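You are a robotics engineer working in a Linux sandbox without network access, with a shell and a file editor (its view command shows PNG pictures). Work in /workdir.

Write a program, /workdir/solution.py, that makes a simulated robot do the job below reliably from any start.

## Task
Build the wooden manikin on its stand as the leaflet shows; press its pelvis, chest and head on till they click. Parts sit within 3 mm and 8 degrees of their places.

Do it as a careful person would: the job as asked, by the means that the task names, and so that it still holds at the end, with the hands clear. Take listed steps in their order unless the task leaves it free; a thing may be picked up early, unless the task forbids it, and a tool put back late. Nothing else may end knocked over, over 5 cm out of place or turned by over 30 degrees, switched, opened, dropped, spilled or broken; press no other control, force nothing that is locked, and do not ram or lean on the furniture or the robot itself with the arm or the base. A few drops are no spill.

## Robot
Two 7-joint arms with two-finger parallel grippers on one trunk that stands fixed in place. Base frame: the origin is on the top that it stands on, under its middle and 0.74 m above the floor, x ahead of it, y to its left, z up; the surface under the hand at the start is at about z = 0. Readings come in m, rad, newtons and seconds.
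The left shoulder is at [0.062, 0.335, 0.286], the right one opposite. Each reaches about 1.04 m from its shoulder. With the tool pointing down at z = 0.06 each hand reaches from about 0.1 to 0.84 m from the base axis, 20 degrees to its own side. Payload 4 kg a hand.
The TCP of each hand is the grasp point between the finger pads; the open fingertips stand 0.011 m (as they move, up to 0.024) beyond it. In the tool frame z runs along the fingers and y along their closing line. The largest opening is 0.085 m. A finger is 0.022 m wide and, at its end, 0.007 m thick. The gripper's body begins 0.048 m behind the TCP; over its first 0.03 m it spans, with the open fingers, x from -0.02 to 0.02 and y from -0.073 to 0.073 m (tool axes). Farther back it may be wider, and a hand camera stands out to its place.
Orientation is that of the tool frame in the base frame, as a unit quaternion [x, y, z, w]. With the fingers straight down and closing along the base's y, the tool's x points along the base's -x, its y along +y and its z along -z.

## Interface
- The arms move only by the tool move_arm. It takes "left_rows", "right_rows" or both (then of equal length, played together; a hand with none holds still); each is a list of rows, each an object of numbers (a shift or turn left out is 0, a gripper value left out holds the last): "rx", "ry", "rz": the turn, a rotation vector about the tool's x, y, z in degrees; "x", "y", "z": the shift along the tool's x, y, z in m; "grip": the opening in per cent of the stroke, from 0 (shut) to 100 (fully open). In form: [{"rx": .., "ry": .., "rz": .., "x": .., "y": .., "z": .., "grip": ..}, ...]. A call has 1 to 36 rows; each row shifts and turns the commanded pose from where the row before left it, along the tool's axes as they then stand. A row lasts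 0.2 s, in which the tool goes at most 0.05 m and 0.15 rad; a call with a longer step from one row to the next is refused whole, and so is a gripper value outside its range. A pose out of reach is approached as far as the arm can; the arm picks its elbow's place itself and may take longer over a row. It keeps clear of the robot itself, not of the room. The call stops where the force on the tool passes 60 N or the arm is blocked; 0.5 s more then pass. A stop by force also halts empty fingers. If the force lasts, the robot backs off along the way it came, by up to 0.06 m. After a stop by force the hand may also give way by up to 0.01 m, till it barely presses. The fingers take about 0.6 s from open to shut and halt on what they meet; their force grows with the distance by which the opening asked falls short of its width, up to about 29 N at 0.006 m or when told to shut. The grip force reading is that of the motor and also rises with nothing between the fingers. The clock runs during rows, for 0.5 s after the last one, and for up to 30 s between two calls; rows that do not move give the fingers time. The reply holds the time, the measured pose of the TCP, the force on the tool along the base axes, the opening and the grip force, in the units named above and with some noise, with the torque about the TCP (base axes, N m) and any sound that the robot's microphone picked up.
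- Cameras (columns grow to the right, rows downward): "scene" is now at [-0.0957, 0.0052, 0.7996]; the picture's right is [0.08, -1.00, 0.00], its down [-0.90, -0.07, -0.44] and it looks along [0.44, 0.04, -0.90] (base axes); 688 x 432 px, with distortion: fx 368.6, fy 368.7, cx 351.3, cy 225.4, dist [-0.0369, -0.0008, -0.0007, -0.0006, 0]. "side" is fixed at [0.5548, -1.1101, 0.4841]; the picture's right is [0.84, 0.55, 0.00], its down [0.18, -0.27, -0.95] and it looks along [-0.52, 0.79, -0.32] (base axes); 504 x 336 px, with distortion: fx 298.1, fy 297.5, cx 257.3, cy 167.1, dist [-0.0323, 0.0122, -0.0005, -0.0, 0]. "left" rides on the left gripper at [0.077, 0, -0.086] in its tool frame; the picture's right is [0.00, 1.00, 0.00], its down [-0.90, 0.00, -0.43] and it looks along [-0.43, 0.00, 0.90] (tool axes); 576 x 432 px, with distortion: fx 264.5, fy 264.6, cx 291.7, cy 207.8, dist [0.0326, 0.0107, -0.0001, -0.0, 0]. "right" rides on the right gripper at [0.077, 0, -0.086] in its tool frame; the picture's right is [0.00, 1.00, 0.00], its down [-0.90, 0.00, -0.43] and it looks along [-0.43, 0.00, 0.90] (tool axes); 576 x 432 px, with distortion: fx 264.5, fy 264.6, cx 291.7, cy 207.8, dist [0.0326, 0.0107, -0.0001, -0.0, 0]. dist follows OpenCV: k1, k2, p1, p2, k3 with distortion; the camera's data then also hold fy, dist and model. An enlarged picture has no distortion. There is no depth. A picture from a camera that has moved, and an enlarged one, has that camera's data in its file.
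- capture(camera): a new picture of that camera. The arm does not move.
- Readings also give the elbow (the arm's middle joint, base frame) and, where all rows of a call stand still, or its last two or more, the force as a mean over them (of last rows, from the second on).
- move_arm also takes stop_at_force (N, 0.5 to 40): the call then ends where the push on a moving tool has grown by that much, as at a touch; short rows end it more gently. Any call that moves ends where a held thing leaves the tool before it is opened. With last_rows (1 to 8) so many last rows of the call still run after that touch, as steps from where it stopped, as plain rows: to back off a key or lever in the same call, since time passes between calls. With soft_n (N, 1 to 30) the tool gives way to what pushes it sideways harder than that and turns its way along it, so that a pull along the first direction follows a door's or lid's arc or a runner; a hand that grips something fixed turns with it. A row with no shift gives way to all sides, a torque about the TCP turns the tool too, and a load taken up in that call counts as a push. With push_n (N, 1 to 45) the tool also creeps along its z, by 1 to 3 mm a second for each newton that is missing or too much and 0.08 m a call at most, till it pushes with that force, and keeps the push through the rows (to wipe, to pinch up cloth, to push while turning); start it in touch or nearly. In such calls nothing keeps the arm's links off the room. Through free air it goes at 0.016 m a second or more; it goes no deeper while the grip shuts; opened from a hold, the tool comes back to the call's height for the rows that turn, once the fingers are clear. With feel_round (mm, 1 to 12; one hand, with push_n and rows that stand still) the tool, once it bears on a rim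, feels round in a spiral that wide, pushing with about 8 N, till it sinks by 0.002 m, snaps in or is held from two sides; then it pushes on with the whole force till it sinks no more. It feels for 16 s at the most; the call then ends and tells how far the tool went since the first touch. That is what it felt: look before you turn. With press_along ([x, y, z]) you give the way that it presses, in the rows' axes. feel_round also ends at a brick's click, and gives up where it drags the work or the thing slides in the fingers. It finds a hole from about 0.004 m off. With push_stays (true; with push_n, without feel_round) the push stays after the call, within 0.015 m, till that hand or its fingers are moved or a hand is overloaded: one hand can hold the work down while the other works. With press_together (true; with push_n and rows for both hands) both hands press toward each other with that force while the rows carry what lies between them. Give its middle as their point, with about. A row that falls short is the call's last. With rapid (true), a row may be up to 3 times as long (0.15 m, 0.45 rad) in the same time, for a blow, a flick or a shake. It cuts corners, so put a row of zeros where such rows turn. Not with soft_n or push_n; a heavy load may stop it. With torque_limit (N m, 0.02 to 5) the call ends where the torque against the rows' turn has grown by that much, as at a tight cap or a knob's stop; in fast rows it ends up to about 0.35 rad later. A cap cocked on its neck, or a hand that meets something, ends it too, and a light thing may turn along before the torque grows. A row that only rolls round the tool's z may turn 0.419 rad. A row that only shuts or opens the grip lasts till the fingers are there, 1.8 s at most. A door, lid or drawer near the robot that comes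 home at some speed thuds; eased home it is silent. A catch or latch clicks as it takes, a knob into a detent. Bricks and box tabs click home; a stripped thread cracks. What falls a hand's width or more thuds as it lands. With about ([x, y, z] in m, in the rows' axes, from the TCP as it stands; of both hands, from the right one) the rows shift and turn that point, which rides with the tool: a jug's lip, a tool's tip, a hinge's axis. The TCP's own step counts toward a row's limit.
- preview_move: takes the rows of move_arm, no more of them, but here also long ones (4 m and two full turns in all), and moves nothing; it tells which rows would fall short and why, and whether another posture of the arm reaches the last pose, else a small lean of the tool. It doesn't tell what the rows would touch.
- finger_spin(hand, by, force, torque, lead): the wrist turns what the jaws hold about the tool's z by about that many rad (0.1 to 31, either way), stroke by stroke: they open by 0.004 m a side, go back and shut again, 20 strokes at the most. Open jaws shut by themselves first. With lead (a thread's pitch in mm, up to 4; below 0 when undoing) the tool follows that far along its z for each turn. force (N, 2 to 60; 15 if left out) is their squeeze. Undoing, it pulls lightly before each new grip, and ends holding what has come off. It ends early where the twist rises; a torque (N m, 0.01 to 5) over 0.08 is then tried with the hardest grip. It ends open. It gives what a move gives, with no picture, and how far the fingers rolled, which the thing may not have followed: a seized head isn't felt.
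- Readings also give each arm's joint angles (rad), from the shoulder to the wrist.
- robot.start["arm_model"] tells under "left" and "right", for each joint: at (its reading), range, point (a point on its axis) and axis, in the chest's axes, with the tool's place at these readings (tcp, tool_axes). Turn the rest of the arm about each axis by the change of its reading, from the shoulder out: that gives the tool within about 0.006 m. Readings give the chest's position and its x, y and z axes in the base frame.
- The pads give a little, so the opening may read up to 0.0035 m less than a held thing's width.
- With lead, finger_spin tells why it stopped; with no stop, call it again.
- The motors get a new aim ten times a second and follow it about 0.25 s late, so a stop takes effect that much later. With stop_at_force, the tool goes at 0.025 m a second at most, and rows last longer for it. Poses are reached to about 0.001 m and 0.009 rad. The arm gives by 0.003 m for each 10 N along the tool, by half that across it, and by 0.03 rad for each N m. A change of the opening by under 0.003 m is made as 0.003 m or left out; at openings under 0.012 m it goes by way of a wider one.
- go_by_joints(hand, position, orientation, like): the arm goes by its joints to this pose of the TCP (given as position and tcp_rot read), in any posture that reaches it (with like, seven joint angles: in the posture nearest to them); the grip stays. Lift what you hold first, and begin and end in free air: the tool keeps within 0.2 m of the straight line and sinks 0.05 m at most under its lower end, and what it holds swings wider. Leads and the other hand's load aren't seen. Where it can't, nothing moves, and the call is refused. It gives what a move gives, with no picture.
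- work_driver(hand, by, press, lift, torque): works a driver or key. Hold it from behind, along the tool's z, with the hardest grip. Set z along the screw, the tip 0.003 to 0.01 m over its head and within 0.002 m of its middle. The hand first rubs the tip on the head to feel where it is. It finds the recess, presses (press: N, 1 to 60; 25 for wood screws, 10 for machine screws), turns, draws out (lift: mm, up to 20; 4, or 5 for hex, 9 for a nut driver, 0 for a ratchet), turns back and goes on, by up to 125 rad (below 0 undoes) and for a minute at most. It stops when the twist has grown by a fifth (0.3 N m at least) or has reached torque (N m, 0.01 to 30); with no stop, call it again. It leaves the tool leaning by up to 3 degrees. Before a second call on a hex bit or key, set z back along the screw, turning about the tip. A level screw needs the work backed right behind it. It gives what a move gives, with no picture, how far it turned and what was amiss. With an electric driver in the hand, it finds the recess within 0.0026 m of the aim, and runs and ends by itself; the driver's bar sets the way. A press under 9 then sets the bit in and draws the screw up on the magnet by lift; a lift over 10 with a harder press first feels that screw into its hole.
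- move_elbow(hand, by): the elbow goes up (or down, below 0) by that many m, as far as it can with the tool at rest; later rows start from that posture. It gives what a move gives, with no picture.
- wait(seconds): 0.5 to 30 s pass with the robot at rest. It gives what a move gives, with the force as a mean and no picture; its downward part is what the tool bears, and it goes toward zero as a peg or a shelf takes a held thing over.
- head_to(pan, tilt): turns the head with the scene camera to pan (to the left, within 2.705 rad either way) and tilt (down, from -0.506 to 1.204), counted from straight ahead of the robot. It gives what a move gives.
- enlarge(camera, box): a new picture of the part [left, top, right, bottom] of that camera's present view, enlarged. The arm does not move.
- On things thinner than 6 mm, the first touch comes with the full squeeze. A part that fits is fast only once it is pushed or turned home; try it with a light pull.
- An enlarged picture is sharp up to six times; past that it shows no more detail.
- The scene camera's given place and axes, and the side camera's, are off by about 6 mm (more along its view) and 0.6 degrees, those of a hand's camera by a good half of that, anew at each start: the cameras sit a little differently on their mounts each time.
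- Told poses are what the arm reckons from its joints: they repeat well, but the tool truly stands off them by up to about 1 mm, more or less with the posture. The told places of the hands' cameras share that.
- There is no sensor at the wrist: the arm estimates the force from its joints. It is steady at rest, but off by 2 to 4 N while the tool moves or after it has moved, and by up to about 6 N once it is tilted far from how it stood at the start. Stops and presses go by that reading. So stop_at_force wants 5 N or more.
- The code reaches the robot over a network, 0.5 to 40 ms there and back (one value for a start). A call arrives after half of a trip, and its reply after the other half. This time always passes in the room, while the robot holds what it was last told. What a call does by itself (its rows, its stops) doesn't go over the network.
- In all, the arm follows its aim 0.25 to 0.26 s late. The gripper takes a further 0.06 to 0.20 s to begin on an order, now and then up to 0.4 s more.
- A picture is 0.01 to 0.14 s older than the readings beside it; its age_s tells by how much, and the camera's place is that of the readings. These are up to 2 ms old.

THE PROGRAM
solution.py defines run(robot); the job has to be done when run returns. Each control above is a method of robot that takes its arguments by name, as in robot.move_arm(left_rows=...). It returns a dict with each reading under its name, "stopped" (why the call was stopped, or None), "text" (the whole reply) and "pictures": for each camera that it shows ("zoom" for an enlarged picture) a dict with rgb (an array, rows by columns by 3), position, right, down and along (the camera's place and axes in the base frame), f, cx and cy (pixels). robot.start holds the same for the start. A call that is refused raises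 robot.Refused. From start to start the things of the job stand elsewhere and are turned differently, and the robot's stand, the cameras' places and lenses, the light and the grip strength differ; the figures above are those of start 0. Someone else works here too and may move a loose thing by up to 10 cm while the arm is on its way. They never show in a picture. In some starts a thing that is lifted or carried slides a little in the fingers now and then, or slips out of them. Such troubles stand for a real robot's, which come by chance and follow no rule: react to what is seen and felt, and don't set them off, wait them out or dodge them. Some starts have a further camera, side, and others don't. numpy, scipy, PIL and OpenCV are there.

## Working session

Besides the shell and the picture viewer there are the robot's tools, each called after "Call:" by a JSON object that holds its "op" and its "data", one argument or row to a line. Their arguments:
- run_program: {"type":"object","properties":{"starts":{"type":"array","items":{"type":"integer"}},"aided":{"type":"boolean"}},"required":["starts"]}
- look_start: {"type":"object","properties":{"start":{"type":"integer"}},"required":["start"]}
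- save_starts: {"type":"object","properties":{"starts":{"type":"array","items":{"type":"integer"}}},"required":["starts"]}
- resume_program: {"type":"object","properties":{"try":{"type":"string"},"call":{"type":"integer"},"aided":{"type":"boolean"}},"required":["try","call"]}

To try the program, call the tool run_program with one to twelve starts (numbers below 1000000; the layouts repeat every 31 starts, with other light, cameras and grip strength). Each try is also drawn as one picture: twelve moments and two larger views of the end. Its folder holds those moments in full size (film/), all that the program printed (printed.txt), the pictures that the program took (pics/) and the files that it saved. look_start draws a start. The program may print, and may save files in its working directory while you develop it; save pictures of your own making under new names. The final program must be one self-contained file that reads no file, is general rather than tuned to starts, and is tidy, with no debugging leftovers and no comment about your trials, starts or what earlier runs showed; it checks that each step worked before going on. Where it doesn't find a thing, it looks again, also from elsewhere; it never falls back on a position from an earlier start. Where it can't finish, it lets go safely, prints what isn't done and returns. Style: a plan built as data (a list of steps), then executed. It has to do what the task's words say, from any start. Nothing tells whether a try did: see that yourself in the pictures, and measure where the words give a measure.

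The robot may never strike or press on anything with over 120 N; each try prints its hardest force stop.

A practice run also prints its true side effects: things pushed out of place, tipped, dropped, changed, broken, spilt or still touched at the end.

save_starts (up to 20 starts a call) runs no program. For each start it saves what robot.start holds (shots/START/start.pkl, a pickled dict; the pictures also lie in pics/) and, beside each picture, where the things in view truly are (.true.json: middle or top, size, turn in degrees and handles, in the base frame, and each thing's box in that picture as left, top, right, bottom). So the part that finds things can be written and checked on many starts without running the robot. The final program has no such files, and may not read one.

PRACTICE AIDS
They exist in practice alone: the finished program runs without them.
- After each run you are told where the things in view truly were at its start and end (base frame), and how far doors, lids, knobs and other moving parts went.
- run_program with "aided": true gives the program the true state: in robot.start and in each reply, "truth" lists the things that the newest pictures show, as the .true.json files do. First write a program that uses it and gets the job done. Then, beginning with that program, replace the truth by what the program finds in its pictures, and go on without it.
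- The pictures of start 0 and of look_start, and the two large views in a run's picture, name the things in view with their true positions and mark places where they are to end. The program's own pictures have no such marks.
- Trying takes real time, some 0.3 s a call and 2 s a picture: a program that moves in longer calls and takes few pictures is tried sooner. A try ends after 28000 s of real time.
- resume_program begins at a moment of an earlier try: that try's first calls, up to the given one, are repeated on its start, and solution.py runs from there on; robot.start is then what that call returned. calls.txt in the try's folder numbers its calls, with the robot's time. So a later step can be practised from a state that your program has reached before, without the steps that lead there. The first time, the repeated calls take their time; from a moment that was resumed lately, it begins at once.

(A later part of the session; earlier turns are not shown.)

```bash
cd /workdir && sed -n 1,330p dev/h_job.py
```

```text
from g_plan import *


# ---------------------------------------------------------------- the plan

@dataclass(eq=False)
class Put:
    """Puts a part on the peg or pegs of the parts under it. Figures are in mm, in the stand's axes."""
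    kind: Kind
    side: float
    height: float
    peg: float                  # how far the peg stands up into the part
    on: tuple = ()              # the steps whose parts bear it; the stand, if none
    turned: bool = False
    snaps: bool = False
    drop: float = 0.6           # how far over its seat it is let go

    @property
    def seat(self):
        return frame(rot(EZ, np.pi * self.turned), np.array([self.side, 0, self.height]) * MM)

    def stack(self):
        """This step and all whose parts bear its part."""
        return {self}.union(*(below.stack() for below in self.on))

    def do(self, builder):
        return builder.put(self)

    def __str__(self):
        return f"put on the {('', 'left ', 'right ')[int(np.sign(self.side))]}{self.kind.name}"


@dataclass(eq=False)
class Press:
    """Presses a part home till it clicks."""
    put: Put

    def do(self, builder):
        return builder.press(self.put)

    def __str__(self):
        return f"press the {self.put.kind.name} till it clicks"


@dataclass(eq=False)
class Chore:
    """A step that handles no part."""
    words: str
    do: callable

    def __str__(self):
        return self.words


def make_plan():
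    feet = [Put(FOOT, side * 17, 0, 6.5) for side in (1, -1)]
    shins = [Put(SHIN, foot.side, 22, 10, (foot,)) for foot in feet]
    thighs = [Put(THIGH, shin.side, 83, 10, (shin,)) for shin in shins]
    pelvis = Put(PELVIS, 0, 146, 16, tuple(thighs), snaps=True)
    waist = Put(WAIST, 0, 179, 30, (pelvis,))
    chest = Put(CHEST, 0, 197, 12, (pelvis,), snaps=True)
    head = Put(HEAD, 0, 257, 11, (chest,), snaps=True)
    upper_arms = [Put(UPPER_ARM, side * 38, 235, 8.5, (chest,), side < 0) for side in (1, -1)]
    forearms = [Put(FOREARM, np.sign(upper.side) * 93, 236.1, 10, (upper,), drop=2.0) for upper in upper_arms]
    return [Chore("find the stand", Builder.get_ready), Chore("find the parts", Builder.survey),
            *feet, *shins, *thighs, pelvis, Press(pelvis), waist, chest, Press(chest), head, Press(head), *upper_arms, *forearms,
            Chore("look the figure over", Builder.inspect), Chore("take the hands away", Builder.leave)]


# ---------------------------------------------------------------- taking and setting down

def first_of(results):
    """Of results that are worked out as they are needed, the first that is not None."""
    return next(filter(None, results), None)


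def yaw_of(pose):
    return np.arctan2(pose[1, 0] - pose[0, 1], pose[0, 0] + pose[1, 1])


def nearest_twin(pose, kind, like):
    """Of the poses in which a part looks the same, the one that is turned most like another."""
    twins = pose @ symmetries(kind)
    return twins[np.einsum("nij,ij->n", twins[:, :3, :3], like[:3, :3]).argmax()]


def skew(pose, kind, like):
    """By what angle a part is turned from a pose, as far as that shows."""
    return norm(offset(nearest_twin(pose, kind, like), like)[3:]) if kind.turns else angle_between(pose[:3, 2], like[:3, 2])


def apart(a, b):
    """The farthest that a point of a part moves between two poses."""
    return norm(apply(a.pose, a.kind.core) - apply(b.pose, a.kind.core)).max()


def surroundings(body, margin=0.006):
    return body.middle + (body.skin[::20] - body.middle) * (1 + margin / body.kind.radius)


def likeliest(fits):
    """Of fits that are made as they are needed, the first, unless another is clearly better."""
    best = None
    for result in fits:
        if best is None or result.merit() > best.merit() + 10 + 0.1 * best.hits[:, 0].sum():
            best = result
        if best.accord() > 0.85:
            break
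    return best


SLIPS = [(turn * DEG, drop * MM) for turn in (0, 15, -15, 30, -30, 50, -50, 75, -75) for drop in (0, 4, 9)]


class Handler:
    """Takes loose parts and sets them down."""

    def __init__(self, room):
        self.room = room
        self.lay = None             # the downward direction, in its own axes, of the part last taken

    def others(self, *bodies):
        return [body for body in self.room.loose + self.room.built if body not in bodies]

    def check_unmoved(self, arm, part):
        """Makes sure that the parts round this one still lie where they were seen."""
        near = [body for body in self.room.loose if norm(body.middle - part.middle) < 0.17]
        view = self.room.look(arm, np.concatenate([surroundings(body) for body in near]))
        for body in near if view else []:
            points = apply(body.pose, body.kind.core)
            points = points[view.shows(points) & ~hidden(view.pose[:3, 3], points, view.screens, 0.004)]
            if len(points) > 0.5 * len(body.kind.core) and sample(view.wood, view.project(points)[None]).mean() < 0.5:
                raise Trouble(f"the {body.kind.name} is no longer where it was")

    def pick(self, grasp):
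        room, arm, part = self.room, grasp.arm, grasp.part
        room.park(room.other(arm))
        arm.grip(grasp.gap)
        above, stage, tool = way_in(part.pose @ inverse(grasp.grip), hand_balls(grasp.gap), 0.045)
        arm.travel(grasp.posture, room.airspace(arm), above)
        self.check_unmoved(arm, part)
        views = [room.look(arm, surroundings(part))]
        arm.enter(stage)
        views.append(room.look(arm, surroundings(part)))
        result = fit([view for view in views if view], [part], [slack_at_rest(part) * (0.7, 0.7, 0.2, 0.3, 0.3, 0.4)], self.others(part))
        if result.support() < 0.5 or result.hits[-1, 0] < 0.4 * result.counts[-1, 0]:
            raise Trouble(f"the {part.kind.name} does not lie as it seemed to")
        seen = result.bodies[0]
        turn = np.clip(offset(seen.pose, part.pose)[5], -6 * DEG, 6 * DEG)
        tool = frame(rot(EZ, turn), seen.middle) @ shift(-part.middle) @ tool
        part.pose = seen.pose
        arm.slide(tool @ shift(-0.02 * EZ))
        arm.glide(tool, stop_at_force=8)
        room.missed.append(tool)
        if norm(arm.pose[:3, 3] - tool[:3, 3]) > 0.002:
            raise Trouble(f"the fingers met something beside the {part.kind.name}")
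        for gap in (grasp.width - 0.01, 0) if grasp.width > 0.025 else (0,):
            arm.grip(gap)
            if abs(arm.gap - grasp.width + 0.001) > 0.004:
                arm.grip(max(grasp.gap, arm.gap + 0.008))
                raise Trouble(f"the fingers did not close on the {part.kind.name}")
        room.missed.pop()
        grip = inverse(arm.pose) @ part.pose
        grip[1, 3] += place(grasp.grip, part.kind.middle)[1] - place(grip, part.kind.middle)[1]
        arm.load, arm.width = Body(part.kind, grip), arm.gap
        room.loose.remove(part)
        self.lay = -part.pose[2, :3]
        arm.trail = way_up(arm.aim, arm.tool_balls())[::-1]
        arm.slide(raised(arm.aim, 0.012), step=0.004)
        arm.withdraw()
        self.check_load(arm)

    def fit_load(self, arm, views):
        """The held part, in the tool's axes, as the views show it; it may have turned and sunk between the pads."""
        views = [view.within(arm.pose) for view in views if view]
        others = [Body(body.kind, inverse(arm.pose) @ body.pose) for body in self.others()]
        pinch, sag = shift((0, 0, finger_reach(arm.gap) - 0.008)), -arm.pose[2, :3] * (1, 0, 1)
        guesses = (shift(drop * sag) @ pinch @ frame(rot(EY, turn)) @ inverse(pinch) @ arm.load.pose for turn, drop in SLIPS)
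        best = likeliest(fit(views, [Body(arm.load.kind, pose)], [spread((1.5, 1, 1.5), (3, 8, 3))], others, 0.003, 6) for pose in guesses)
        return best.bodies[0] if best.accord() > 0.65 else arm.load

    def check_load(self, arm):
        """Looks how the part sits in the fingers now; if it seems to have slid, the other hand's camera has a say."""
        if not arm.holding:
            raise Trouble(f"the {arm.load.kind.name} has left the fingers")
        room, points = self.room, surroundings(arm.carried, 0.012)
        views = [room.look(arm, points)]
        load = self.fit_load(arm, views)
        if apart(load, arm.load) > 0.003:
            views.append(room.watch(room.other(arm), points, views))
            room.park(room.other(arm))
            load = self.fit_load(arm, views)
        arm.load = load

    def delivery(self, arm, target):
        """How the held part gets to the target, if need be with thinner margins than were planned; or None."""
        return first_of(Planner(self.room, arm, arm.carried, ease=ease).toward(target).deliver(arm.load.pose, arm.gap + 0.001) for ease in (0, 1))

    def bring(self, arm, target):
        """Carries the part till it hovers over the target, and gives the delivery."""
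        for _ in range(5):
            load, delivery = arm.load, self.delivery(arm, target)
            if delivery is None:
                break
            arm.travel(delivery.posture, self.room.airspace(arm), delivery.way[0])
            arm.enter(delivery.way[1])
            self.check_load(arm)
            if apart(arm.load, load) < 0.003:
                arm.enter(delivery.way[2])
                return delivery
            arm.withdraw()
        raise Trouble(f"the {arm.load.kind.name} cannot be brought to its place as it is held")

    def let_go(self, arm, gap):
        """Opens the fingers, and lays the hand's way out."""
        arm.grip(gap)
        arm.load = None
        arm.trail = way_in(arm.aim, hand_balls(gap), 0.05)[:2]

    def set_down(self, arm, target):
        room = self.room
        delivery = self.bring(arm, target)
        lowest = delivery.pose @ inverse(arm.load.pose)
        arm.glide(raised(lowest, max(-0.0003, 0.0005 - room.ground().gap_at(lowest, hand_balls(delivery.gap)))), step=0.002, stop_at_force=5)
        if not arm.holding:
            raise Trouble(f"the {arm.load.kind.name} has left the fingers")
        part = arm.carried
        room.loose.append(part)
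        self.let_go(arm, delivery.gap)
        arm.withdraw(1)
        views = [room.look(arm, surroundings(part, 0.012))]
        arm.withdraw()
        views.append(room.look(arm, surroundings(part, 0.012)))
        guesses = [Body(part.kind, laid(room, part.kind, part.middle, part.pose[:3, :3])), settled(room, part.kind, part.pose)]
        result = likeliest(fit([view for view in views if view], [guess], [slack_at_rest(guess) * (1, 1, 0.3, 0.5, 0.5, 1)], self.others(part))
                           for guess in guesses)
        if result.support() < 0.7:
            raise Trouble(f"the {part.kind.name} did not stay as it was set down")
        part.pose = result.bodies[0].pose

    def put_aside(self, arm):
        """Sets the held part down on any free spot."""
        self.check_load(arm)
        part = arm.carried
        for downs, lift, limit in (([self.lay], 0, 3), (part.kind.lays, 0, 5), ([self.lay], 0.003, 9), (part.kind.rests, 0.008, 20)):
            for _, rest in zip(range(100), resting_places(self.room, part, downs)):
                rest = Target(raised(rest.pose, lift), rest.rise, symmetries(part.kind))
                delivery = self.delivery(arm, rest)
                if delivery is not None and delivery.cost < limit:
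                    return self.set_down(arm, rest)
        raise Trouble(f"there is no place to set the {arm.load.kind.name} down")

    def free_hands(self):
        """Takes the hands back into the free air, and empties them. Fingers that lost their part may have shut on a peg."""
        for arm in self.room.arms:
            if arm.load is not None and not arm.holding:
                arm.grip(arm.width + 0.005)
                arm.load = None
            if arm.trail:
                self.room.make_way(arm)
                arm.withdraw()
        for arm in self.room.arms:
            if arm.holding:
                self.room.park(self.room.other(arm))
                self.put_aside(arm)


# ---------------------------------------------------------------- building

HOVER = 0.007       # over the peg while the part is measured
NEAR = 0.002        # over the peg while it is brought in line
ENTRY = 0.0035      # how far the peg is in when that is first checked
TOLERANCE, TURN_TOLERANCE = 0.003, 6.5 * DEG
POOR, HOPELESS = 10, 16         # costs of a grasp
PATIENCE = 6        # troubles that one step may have
MISHAPS = (Trouble, ArithmeticError, LookupError, ValueError, cv2.error)


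class Builder(Handler):
    """Carries out the plan's steps."""

    def __init__(self, room, plan):
        super().__init__(room)
        self.plan, self.done = plan, set()
        self.placed = {}            # for each step the part that it has put on
        self.clicks = {}            # for each step that was begun how many clicks were heard before it

    def pending(self):
        return [step for step in self.plan if step not in self.done]

    def get_ready(self):
        room = self.room
        room.raise_hands()
        room.find_stand()
        for arm in sorted(room.arms, key=lambda arm: -norm(arm.chain.shoulder - room.stand.middle)):
            room.calibrate(arm)

    def survey(self):
        self.room.survey([step.kind for step in self.plan if isinstance(step, Put) and step not in self.placed])

    def bearers(self, step):
        return [self.placed[below] for below in step.on] or [self.room.stand]

    def place_of(self, step, bearers):
        """Where the step's part belongs, by where the things that bear it are."""
        seats = [below.seat for below in step.on] or [np.eye(4)]
        tips = [place(body.pose @ inverse(seat) @ step.seat, step.peg * MM * EZ) for body, seat in zip(bearers, seats)]
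        yaw = yaw_of(self.room.stand.pose @ step.seat)
        if bearers[0].kind in (STAND, PELVIS, CHEST):
            bearer_yaw = yaw_of(bearers[0].pose @ inverse(seats[0]) @ step.seat)
            yaw = bearer_yaw + np.clip(wrap(yaw - bearer_yaw), -DEG, DEG)
        lean = turn_onto(EZ, bearers[0].pose[:3, 2]) if bearers[0].kind is UPPER_ARM else np.eye(3)
        return frame(lean @ rot(EZ, yaw), np.mean(tips, 0)) @ shift(-step.peg * MM * EZ)

    def target_of(self, step):
        return Target(self.place_of(step, self.bearers(step)), step.peg * MM + HOVER, symmetries(step.kind))

    def choose(self, step, target, tries):
        """A grasp that brings a part of the step's kind to its place, or at least to where that gets easier."""
        parts = [body for body in self.room.loose if body.kind is step.kind]
        if not parts:
            raise Trouble(f"no {step.kind.name} is to be seen")
        room, spots = self.room, [target.pose[:3, 3]] + [part.middle for part in parts]
        distances = {body: norm((body.middle - spots)[:, :2]).min() for body in room.loose if body not in parts}
        neighbours = sorted((body for body in distances if distances[body] < 0.15), key=distances.get)[:4]
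        best = None
        for ease, body in [(0, None), (1, None)] + [(1, body) for body in neighbours]:
            if best is None or best.cost > POOR:
                limit = HOPELESS if best is None else best.cost - 2
                best = (self.clearing(body, parts, target, limit) if body else best_move(room, parts, target, limit, ease=ease)) or best
```

```bash
cd /workdir && sed -n 330,600p dev/h_job.py
```

```text
                best = (self.clearing(body, parts, target, limit) if body else best_move(room, parts, target, limit, ease=ease)) or best
        movable = deque(parts + neighbours)
        movable.rotate(-tries)
        best = best or first_of(best_detour(room, body, None, 2 * HOPELESS, ease=1) for body in movable)
        if best is None:
            raise Trouble(f"no hand can take the {step.kind.name}")
        return best

    def clearing(self, body, parts, target, limit):
        """A grasp that moves a neighbour out of the way, if that helps one of the parts to the target; or None."""
        then = best_move(self.room, parts, target, limit, [body], ease=1)
        first = then and best_detour(self.room, body, None, limit - then.cost)
        if first:
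            first.cost += then.cost
        return first

    def joint_points(self, step, part):
        """Points of a part and of what bears it, as far as they lie round the joint."""
        points = np.concatenate([surroundings(body) for body in [part] + self.bearers(step)])
        return points[norm(points - part.pose[:3, 3]) < 0.06]

    def measure(self, step, part, bearers, views, slack):
        """Fits a part and what bears it to the same pictures."""
        spreads = [slack] + [spread(1, 0.2 if body.kind is STAND else (0.7, 0.7, 1.5)) for body in bearers]
        others = self.others(self.placed.get(step), *self.bearers(step))
        return fit([view for view in views if view], [part] + bearers, spreads, others, 0.003)

    def sight(self, arm, step):
        """Measures the hovering part against its peg, from as many sides as it takes."""
        room, part, watcher = self.room, arm.carried, self.room.other(arm)
        points = self.joint_points(step, part)
        seated = raised(arm.aim, -step.peg * MM - HOVER)
        keep_off = np.concatenate([np.c_[apply(pose, HAND_BULK[:, :3]), HAND_BULK[:, 3]] for pose in (seated, seated @ shift(-0.05 * EZ))])
        peg = place(room.stand.pose, (np.array([step.on[0].side if len(step.on) > 1 else step.side, 0, step.height + step.peg])) * MM)
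        views, slack = [], spread((1.5, 1.5, 2.5), 4)
        for _ in range(5):
            views += filter(None, [room.watch(watcher, points, views, keep_off)])
            both = views + [room.look(arm, points)]
            result = self.measure(step, part, self.bearers(step), both, slack)
            if result.accord() < 0.7:
                slid = Body(step.kind, arm.pose @ self.fit_load(arm, both).pose)
                result = self.measure(step, slid, self.bearers(step), both, slack)
            if len(views) == 3 or min(result.accord(0), result.accord(1)) > 0.7 and result.doubt(peg) < 0.0001 + step.kind.play / 5:
                break
        if min(result.accord(0), result.accord(1)) < 0.45:
            raise Trouble(f"the {step.kind.name} or its peg is not where it should be")
        return result

    def settle(self, arm, goal, play):
        """Brings the held part's mouth over the goal more finely than the arm's least step, by trying till it lands well."""
        start, origin = arm.exact_pose(), arm.pose
        aim, mouth, detour = goal @ inverse(arm.load.pose), arm.load.pose[:3, 3], []
        for tries in range(25):
            arm.slide(*detour, aim)
            now = arm.exact_pose()
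            now = frame(now[:3, :3] @ start[:3, :3].T @ origin[:3, :3], origin[:3, 3] + now[:3, 3] - start[:3, 3])
            miss = (goal[:3, 3] - place(now, mouth)) * (1, 1, 0)
            off = np.abs(miss) > play * (0.4 + 0.02 * tries)
            if not off.any():
                break
            aim = shift(0.4 * miss * off) @ aim
            detour = [shift(off * self.room.rng.uniform(0.0012, 0.003, 3) * self.room.rng.choice((-1, 1), 3)) @ aim]
        return now

    def height_left(self, arm, step, bearers):
        """How far the held part still stands over its seat."""
        if not arm.holding:
            raise Trouble(f"the {step.kind.name} has left the fingers")
        points = self.joint_points(step, arm.carried)
        part, *bearers = self.measure(step, arm.carried, bearers, [self.room.look(each, points) for each in self.room.arms],
                                      spread((0.5, 0.5, 2), 2)).bodies
        return part.pose[2, 3] - self.place_of(step, bearers)[2, 3]

    def thread(self, arm, step, feeling):
        """Lowers the hovering part over its peg; gives it as it will sit there, or None if it did not go on."""
        part, *bearers = self.sight(arm, step).bodies
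        arm.load = Body(step.kind, inverse(arm.pose) @ part.pose)
        home = self.place_of(step, bearers)
        home = frame(rot(EZ, yaw_of(part.pose)), home[:3, 3]) if step.kind.turns == 0 else nearest_twin(home, step.kind, part.pose)
        now = self.settle(arm, home @ shift((step.peg * MM + NEAR) * EZ), step.kind.play)
        left = place(now, arm.load.pose[:3, 3])[2] - home[2, 3]
        arm.trail.append(raised(arm.aim, HOVER - NEAR))
        for height in (step.peg * MM - ENTRY, step.drop * MM):
            if left > height + 0.0005:
                arm.glide(shift((height - left) * home[:3, 2]) @ arm.aim, step=0.003, stop_at_force=6)
                left = self.height_left(arm, step, bearers)
            if left > height + 0.0022 and feeling and arm.force[2] > 4:
                arm.push(8, feel_round=2, press_along=(-arm.pose[2, :3]).tolist())
                left = self.height_left(arm, step, bearers)
            if left > height + 0.0022:
                arm.withdraw(1)
                return None
        return Body(step.kind, home)

    def seat(self, arm, step, target):
        """Puts the held part on its peg and lets it go; gives views of it there."""
        room = self.room
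        self.clicks[step] = room.link.clicks
        delivery = self.bring(arm, target)
        part = first_of(self.thread(arm, step, tries and step.kind is not FOREARM) for tries in range(4))
        if part is None:
            raise Trouble(f"the {step.kind.name} does not go on its peg")
        self.note(step, part)
        self.let_go(arm, delivery.gap)
        arm.withdraw(1)
        views = [room.look(each, self.joint_points(step, part)) for each in room.arms]
        room.make_way(arm)
        arm.withdraw()
        return [view for view in views if view]

    def note(self, step, part):
        """Takes note that the step's part is on."""
        part.pose = nearest_twin(part.pose, step.kind, self.room.stand.pose @ step.seat)
        self.placed[step] = part
        self.room.built.append(part)

    def reopen(self, step):
        """Takes note that the step's part is not in its place."""
        self.room.built.remove(self.placed.pop(step))
        self.done -= {each for each in self.plan if getattr(each, "put", each) is step}

    def locate(self, step, part, views):
        """Fits a part on the figure; a forearm may be turned on its peg."""
        turns = (0, 30, -30, 60, -60, 90) if step.kind is FOREARM else (0,)
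        guesses = (Body(step.kind, part.pose @ frame(rot(EZ, turn * DEG))) for turn in turns)
        slack = spread((0.7, 0.7, 2), (2, 2, 8 if step.kind is FOREARM else 2))
        return likeliest(self.measure(step, guess, self.bearers(step), views, slack) for guess in guesses)

    def check_seat(self, step, views):
        """Tells whether a part sits as it should, with more views where it seems not to. One that sits askew counts as loose again."""
        room, part = self.room, self.placed[step]
        for arm in [None] + room.arms:
            if arm is not None:
                room.park(room.other(arm))
                views = views + list(filter(None, [room.watch(arm, surroundings(part), views)]))
            result = self.locate(step, part, views)
            seen, *bearers = result.bodies
            home = self.place_of(step, bearers)
            off = norm((seen.pose[:3, 3] - home[:3, 3]) * (1, 1, 0.5 if step.snaps else 1))
            right = off < TOLERANCE and skew(seen.pose, step.kind, home) < TURN_TOLERANCE
            if right and result.accord() > 0.7:
                break
        if result.accord() < 0.5:
            self.reopen(step)
            raise Trouble(f"the {step.kind.name} did not stay on its peg")
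        part.pose = nearest_twin(seen.pose, step.kind, room.stand.pose @ step.seat)
        for body, fitted in zip(self.bearers(step), bearers):
            if body.kind is not STAND:
                body.pose = fitted.pose
        if not right:
            self.reopen(step)
            room.loose.append(part)
        return right

    def put(self, step):
        """Brings a part to its place, if need be by way of another spot."""
        views = []
        for tries in range(8):
            if step in self.placed and self.check_seat(step, views):
                return
            target = self.target_of(step)
            grasp = self.choose(step, target, tries)
            self.pick(grasp)
            if grasp.target is target:
                views = self.seat(grasp.arm, step, target)
            else:
                self.set_down(grasp.arm, grasp.target)
        raise Trouble(f"the {step.kind.name} does not get to its place")

    def press(self, step):
        """Pushes on the part's top with the shut fingertips, harder and harder, till the click is heard."""
        room, part = self.room, self.placed[step]
        top = place(part.pose, part.kind.corners[:, 2].max() * EZ)
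        tools = frame(rot(EZ, np.arange(24) * 15 * DEG) @ rot(EY, np.pi), top + (finger_reach(0) + 0.03) * EZ)
        for arm in sorted(room.arms, key=lambda arm: arm.rough_postures(tools, READY)[1].min()):
            room.park(room.other(arm))
            arm.grip(0)
            if arm.visit(tools, np.zeros(len(tools)), room.airspace(arm)):
                break
        else:
            raise Trouble(f"no hand gets over the {part.kind.name}")
        arm.enter(raised(arm.aim, -0.027))
        for force in (12, 20, 28, 36, 44):
            arm.push(force)
            if room.link.clicks > self.clicks[step]:
                break
        arm.withdraw()
        if room.link.clicks == self.clicks[step]:
            views = [room.watch(arm, self.joint_points(step, part), [])]
            seen, *bearers = self.measure(step, part, self.bearers(step), views, spread((0.5, 0.5, 2), 2)).bodies
            if seen.pose[2, 3] - self.place_of(step, bearers)[2, 3] > 0.0006:
                raise Trouble(f"the {part.kind.name} does not click")
        part.pose[2, 3] = self.place_of(step, self.bearers(step))[2, 3]

    def review(self):
        """Looks at the figure, from more sides while a part is in doubt, and takes up again the steps whose parts are gone."""
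        room, parts = self.room, dict(self.placed)
        for step in self.pending()[:1]:
            if step in self.clicks and step not in parts:
                parts[step] = Body(step.kind, self.target_of(step).pose)
        views, unsure, fits = [], list(parts), {}
        for arm in room.arms * 2:
            if unsure:
                room.park(room.other(arm))
                views += filter(None, [room.watch(arm, np.concatenate([surroundings(parts[step]) for step in unsure]), views)])
                fits.update({step: self.locate(step, parts[step], views) for step in unsure})
                borne = {below for step in fits if fits[step].accord() > 0.72 for below in step.stack()}
                unsure = [step for step in unsure if step not in borne]
        gone = [step for step in unsure if any(below in unsure and fits[below].accord() < 0.4 for below in step.stack())]
        for step in parts:
            if step not in self.placed:
                if step not in unsure:
                    self.note(step, fits[step].bodies[0])
            elif step in gone:
                self.reopen(step)

    def inspect(self):
        """Makes sure that all parts are on, and that the forearms, which turn freely, have stayed as they were put."""
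        count = len(self.placed)
        self.review()
        if len(self.placed) < count or not all(self.check_seat(step, []) for step in list(self.placed) if step.kind is FOREARM):
            raise Trouble("a part has left its place")

    def leave(self):
        for arm in self.room.arms:
            self.room.park(arm)

    def recover(self):
        """After a trouble: frees the hands and looks at everything anew."""
        self.free_hands()
        if self.plan[0] in self.done:
            self.review()
            self.survey()

    def give_up(self):
        """Sets down what is held if that can be done, and says what is left."""
        for action in (self.free_hands, self.free_hands, self.leave):
            try:
                action()
            except MISHAPS as trouble:
                print(f"While letting go: {trouble}.")
        print("Not done: " + "; ".join(str(step) for step in self.pending()) + ".")

    def work(self):
        troubles, upset = Counter(), False
        while self.pending():
            step = self.pending()[0]
            try:
                if upset:
                    self.recover()
                    upset = False
                else:
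                    step.do(self)
                    self.done.add(step)
            except MISHAPS as trouble:
                print(f"Trouble at '{step}': {trouble}.")
                troubles[step] += 1
                upset = True
                if troubles[step] > PATIENCE:
                    return self.give_up()
        print("The manikin is built.")


def run(robot):
    Builder(Room(robot), make_plan()).work()
```

```bash
cd /workdir && cat tmp/L.sh tmp/S.sh; tmp/L.sh 029_start33 600 720 220 | head -120
```

```text
#!/bin/bash
awk -v a=$2 -v b=$3 '{c=substr($2,2)+0; if(c>=a && c<=b) print}' runs/$1/log.txt | grep -v "^.\{12\} *\(check_load\|choose\|let_go\|settle \|sight\|free_hands\|note\|bring\)" | cut -c1-${4:-200}
#!/bin/bash
# summary of a run: troubles, detours, costly grasps
for d in /workdir/runs/$1*; do echo "== $(basename $d)"; grep "PRINT\|CRASH\|NOVIEW\|ALT\|REFUSED\|reopen\|Traceback\|ODD\|rise8)\|cost\([4-9]\|[1-9][0-9]\)\." $d/log.txt | cut -c1-${2:-170}; done
  791 c603    fit73 pick waist d[0.9 0.1 1. ] r[-0.   0.  -0.3] 87-4/121,87-0/120 a0.95 
  792 c605      > move_arm right {'stop_at_force': 8} None [] pos [127.2 215.1  27.4] F [1.8 0.6 1.7]
  796 c612     fit74 fit_load waist d[ 0.3  0.3 -1. ] r[ 0.  -0.2 -0. ] 80-0/80 a0.93 
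  796 c612   seat right put on the waist 
  801 c615      fit75 fit_load waist d[ 0.3  0.2 -0.5] r[0.8 0.1 0.5] 75-0/75 a0.93 
  801 c616    thread right put on the waist 
  806 c620      fit76 measure waist d[-0.8 -0.7 -0.8] r[-0.  -0.1  0. ] 53-1/64,58-0/62 a0.94 | pelvis d[ 0.2 -0.1  0.7] r[-0.3  0.1 -0.3] 183-0/185,116-3/120 a0.97 doubt 0.374
  811 c624      fit77 measure waist d[-0.9 -0.6 -0.9] r[-0.  -0.   1.6] 55-2/67,47-0/47,59-0/64 a0.95 | pelvis d[-0.  -0.1  0.7] r[-0.1  0.  -0.3] 182-0/182,173-1/196,117-2/120 a0.98 doubt 0.158
  824 c627      fit78 measure waist d[-0.9 -0.6 -0.9] r[-0.1 -0.2  1.4] 54-2/66,46-0/46,40-1/69,57-2/64 a0.95 | pelvis d[-0.  -0.1  0.7] r[-0.1  0.  -0.3] 182-0/182,173-1/196,146-0/146,116-2/119 a0.99 doubt 0.115
  829 c635     settled in 2 miss [ 0.06 -0.15 -0.26] rot [ 0.16 -0.25  0.  ] exact [199.29 -13.19 248.44]
  830 c636       > move_arm right {'stop_at_force': 6} None [] pos [199.9 -13.1 242.5] F [-1.2  1.8  2.2]
  831 c638     fit79 measure waist d[0.2 0.  0.3] r[-0.3  0.5 -0. ] 47-0/64,50-1/55 a0.94 | pelvis d[ 0.4 -0.1  0. ] r[-0.  0. -0.] 129-3/132,107-2/110 a0.96 doubt 0.426
  832 c639     height_left 26.1 exact [199.02 -13.48 242.43]
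  833 c640       > move_arm right {'stop_at_force': 6} None [] pos [200.1 -12.6 217.3] F [-0.6  1.9  1.4]
  834 c642     fit80 measure waist d[ 0.2 -0.1  0.4] r[0.6 1.  0. ] 29-1/31,31-1/32 a0.89 | pelvis d[ 0.4 -0.  -0.2] r[-0.2 -0.   0.1] 87-12/105,91-6/98 a0.88 doubt 0.344
  835 c643     height_left 1.2 exact [199.04 -12.94 217.09]
  841 c649   check_seat put on the waist 
  841 c649    fit81 locate waist d[0.3 0.4 0.3] r[-0.5  1.   0.2] 49-0/49,76-3/79 a0.94 | pelvis d[ 0.4 -0.4  0.6] r[ 0.2  0.1 -0.3] 106-1/107,78-3/82 a0.95 doubt 0.309
  841 c649  put put on the chest
  842 c649   pick G(right chest@[ 381.16 -305.66   13.88] w50.3 gap59.3 cost2.0 z[-0.01  0.36 -0.93] rise19)
  847 c657    fit82 pick chest d[-1.2  0.4  1.8] r[-0.6 -1.1  0.3] 353-16/374,313-10/344 a0.95 
  849 c659      > move_arm right {'stop_at_force': 8} None [] pos [ 384.  -285.2   28.9] F [-0.6 -0.9  0.6]
  853 c666     fit83 fit_load chest d[-0.8  0.1 -0.5] r[-0.7  0.2 -0.2] 296-22/326 a0.92 
  853 c666   seat right put on the chest 
  854 c667       > REFUSED go_by_joints go_by_joints was refused: it found no way there; nothing moved {'hand': '', 'position': array([ 0.27, -0.01,  0.28]), 'orientation': array([ 0.  ,  0.86,  0.  , -0.52]), 'like': ar
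  862 c671      fit84 fit_load chest d[ 1.6 -0.4  2.4] r[ 0.1 -3.3 -0.9] 5-117/300 a0.08 
  862 c671      fit85 fit_load ALT17/27 chest d[-23.3   0.  -10. ] r[ 0. 50. -0.] 0-0/19 a0.50 
  863 c672    thread right put on the chest 
  868 c676      fit86 measure chest d[-4.6  0.6  6.4] r[-1.2  0.3 -1.1] 185-51/346,3-113/281 a0.53 | pelvis d[-0.1  0.5 -0.7] r[-0.5 -0.4  0.3] 98-6/104,91-4/95 a0.92 doubt 0.530
  870 c676      fit87 fit_load chest d[4.7 0.1 0.1] r[-1.1  0.1  1.3] 103-96/338,1-111/275 a0.34 
  870 c676      fit88 fit_load ALT21/27 chest d[-24.5  -2.3 -14. ] r[-2.3 73.6 -0. ] 50-32/142,0-0/52 a0.60 
  870 c676      fit89 measure chest d[-4.7  0.7  6.9] r[-1.3  0.3 -1.1] 204-35/345,5-115/279 a0.58 | pelvis d[-0.1  0.5 -0.7] r[-0.5 -0.4  0.3] 99-6/105,91-4/95 a0.92 doubt 0.500
  876 c679      fit90 measure chest d[-1.4 -0.9  2.7] r[ 0.1  0.7 -1.2] 101-73/337,9-70/222,0-102/273 a0.32 | pelvis d[-0.6  0.3 -0.6] r[-0.6 -0.4  0.4] 98-6/104,50-2/52,86-2/88 a0.94 doubt 0.463
  880 c679      fit91 fit_load chest d[ 0.7 -0.5 -0.3] r[-1.7  0.2  0.3] 80-69/335,4-67/217,0-101/274 a0.27 
  880 c679      fit92 fit_load ALT21/27 chest d[-24.4  -2.1 -13.8] r[-1.8 73.7 -0.3] 48-33/142,0-6/90,0-0/52 a0.55 
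  880 c679      fit93 measure chest d[-0.6 -0.9  2.4] r[ 0.3  0.4 -1.4] 82-78/335,7-74/221,1-101/273 a0.27 | pelvis d[-0.5  0.4 -0.4] r[-0.6 -0.3  0.3] 98-6/104,50-2/52,82-2/84 a0.94 doubt 0.431
  887 c682      fit94 measure chest d[-2.1 -0.7  3.2] r[ 0.2  1.1 -0.7] 90-85/338,8-70/224,22-77/213,1-116/277 a0.26 | pelvis d[-0.5  0.  -0.7] r[-0.5 -0.4  0.2] 96-7/103,48-3/51,83-3/87,89-3/92 a0.94 doubt 0.404
  891 c682      fit95 fit_load chest d[ 1.6 -0.3 -0. ] r[-1.4  0.7  1.5] 71-82/339,4-66/219,25-63/225,0-108/276 a0.25 
  891 c682      fit96 fit_load ALT21/27 chest d[-24.4  -2.1 -13.8] r[-1.8 73.8 -0.2] 48-33/143,0-6/90,0-24/108,0-0/52 a0.44 
  892 c682      fit97 measure chest d[-1.8 -0.6  3.1] r[ 0.1  0.5 -1.1] 55-78/337,6-68/222,21-71/214,0-112/275 a0.21 | pelvis d[-0.4  0.1 -0.6] r[-0.6 -0.3  0.2] 97-6/103,50-2/52,83-3/87,85-3/89 a0.94 doubt 0.412
  892 c682      !! Trouble the chest or its peg is not where it should be
  892 c682  PRINT Trouble at 'put on the chest': the chest or its peg is not where it should be.
  892 c682  recover
  903 c687    put_aside right
  905 c688      fit98 fit_load chest d[ 1.5 -0.   3.1] r[-0.6 -5.2  0.1] 3-111/295 a0.07 
  905 c688      fit99 fit_load ALT17/27 chest d[-23.3   0.  -10.1] r[ 0. 50. -0.] 0-0/30 a0.50 
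  905 c688     set_down right 
  912 c692        fit100 fit_load chest d[ 0.   0.6 -0.4] r[-0.6  1.6  1.3] 6-126/306 a0.08 
  912 c692        fit101 fit_load ALT8/27 chest d[7.6 0.6 3.3] r[-0.6 -1.6  1.7] 160-109/325 a0.59 
  914 c694        > move_arm right {'stop_at_force': 5} None [] pos [403.9 -42.5  37.9] F [ 0.2  0.8 -1.4]
  917 c699      fit102 set_down chest d[-6.8  1.2  0.2] r[-5.2 -0.2 -1.3] 198-58/351,219-61/366 a0.77 
  917 c699      !! Trouble the chest did not stay as it was set down
  917 c699  PRINT Trouble at 'put on the chest': the chest did not stay as it was set down.
  917 c699  recover
  917 c699   review
  924 c703    fit103 locate foot d[-0.2  0.1 -0.1] r[-0.1 -0.   0.1] 31-0/36 a0.86 | stand d[-0.2 -0.1  0. ] r[-0. -0. -0.] 29-0/29 a0.85 doubt 1.022
  924 c703    fit104 locate foot d[-0.2  0.2 -0.3] r[-0.5 -0.3  0.2] 58-2/61 a0.89 | stand d[-0.3 -0.1  0.1] r[-0. -0. -0.] 27-0/27 a0.85 doubt 1.012
  924 c703    fit105 locate shin d[ 0.  -0.2  0.2] r[ 0.4  0.1 -0.1] 42-3/45 a0.84 | foot d[-0.3  0.2  0. ] r[-0.  0.  0.] 31-0/35 a0.86 doubt 1.126
  924 c703    fit106 locate shin d[ 0.2 -0.3  0.3] r[ 0.6  0.3 -0.1] 43-3/46 a0.84 | foot d[-0.2  0.2 -0.1] r[-0.1 -0.2  0. ] 58-2/61 a0.89 doubt 1.068
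  924 c703    fit107 locate thigh d[ 0.2 -0.  -0.2] r[ 0.1  0.4 -0.1] 46-1/47 a0.88 | shin d[-0.  -0.   0.2] r[ 0.2  0.2 -0.1] 43-0/43 a0.89 doubt 1.346
  924 c703    fit108 locate thigh d[ 0.2  0.  -0.2] r[-0.2  0.1  0. ] 47-0/49 a0.90 | shin d[0.  0.  0.1] r[ 0.3  0.3 -0. ] 44-2/46 a0.86 doubt 1.317
  924 c703    fit109 locate pelvis d[-0.4  0.1  0.2] r[ 0.  -0.2 -0.3] 68-0/94 a0.93 | thigh d[ 0.2 -0.1 -0.1] r[ 0.1  0.3 -0.1] 46-1/47 a0.88 | thigh d[ 0.4 -0.2 -0.1] r[-0.  0.  0.] 47-0/49 a0.90 doubt 1.394
  924 c703    fit110 locate waist d[-0.1  0.1 -0.5] r[ 0.5 -1.4  0.1] 48-0/50 a0.90 | pelvis d[-0.4  0.1  0.1] r[ 0.  -0.1 -0.3] 70-1/96 a0.92 doubt 1.047
  924 c703    fit111 locate chest d[0. 0. 0.] r[0. 0. 0.] 0-211/211 a0.03 | pelvis d[-0.2  0.1  0. ] r[ 0.1  0.1 -0.3] 43-0/69 a0.89 doubt 1.214
  928 c707    fit112 locate chest d[-0.5 -0.2  1.1] r[ 0.4 -0.7 -0.1] 0-210/210,8-187/319 a0.03 | pelvis d[-0.5 -0.1 -0.4] r[-0.   0.1  0.2] 41-0/68,70-0/71 a0.95 doubt 0.938
  933 c712    fit113 locate chest d[-0.2  0.7  1.3] r[-1.1 -0.3 -2. ] 0-211/211,9-192/322,16-153/336 a0.05 | pelvis d[-0.7 -0.1 -0.3] r[-0.2  0.   0.3] 41-0/68,70-0/71,105-2/107 a0.97 doubt 0.684
  939 c717    fit114 locate chest d[-0.1  0.8  1.4] r[-1.1 -0.2 -1.8] 0-212/212,10-189/319,16-149/336,1-211/223 a0.04 | pelvis d[-0.8 -0.1 -0.2] r[-0.2 -0.   0.3] 41-0/68,70-0/71,105-1/107,11-0/12 a0.97 doubt 0.598
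  940 c717   survey 
```

```bash
cd /workdir && ls runs/029_start33 runs/029_start33/fits | head -30; python -c "
import cv2,numpy as np
ims=[cv2.imread(f'runs/029_start33/fits/{n}.jpg') for n in (83,84,86,94,101)]
h=320
ims=[cv2.resize(i,(int(i.shape[1]*h/i.shape[0]),h)) for i in ims]
W=max(i.shape[1] for i in ims)
print([i.shape for i in ims])
rows=[np.hstack([ims[0],ims[1],ims[4]]),ims[2],ims[3]]
W=max(r.shape[1] for r in rows)
cv2.imwrite('/tmp/m.jpg',np.vstack([np.pad(r,((0,0),(0,W-r.shape[1]),(0,0))) for r in rows]))
"
```

```text
runs/029_start33:
calls.txt
film
film.png
fits
log.txt
pics
printed.txt
solution.py
states
sv1.pkl
sv2.pkl
sv3.pkl

runs/029_start33/fits:
1.jpg
10.jpg
100.jpg
101.jpg
102.jpg
103.jpg
104.jpg
105.jpg
106.jpg
107.jpg
108.jpg
109.jpg
11.jpg
110.jpg
111.jpg
[(320, 384, 3), (320, 384, 3), (320, 768, 3), (320, 1536, 3), (320, 384, 3)]
```

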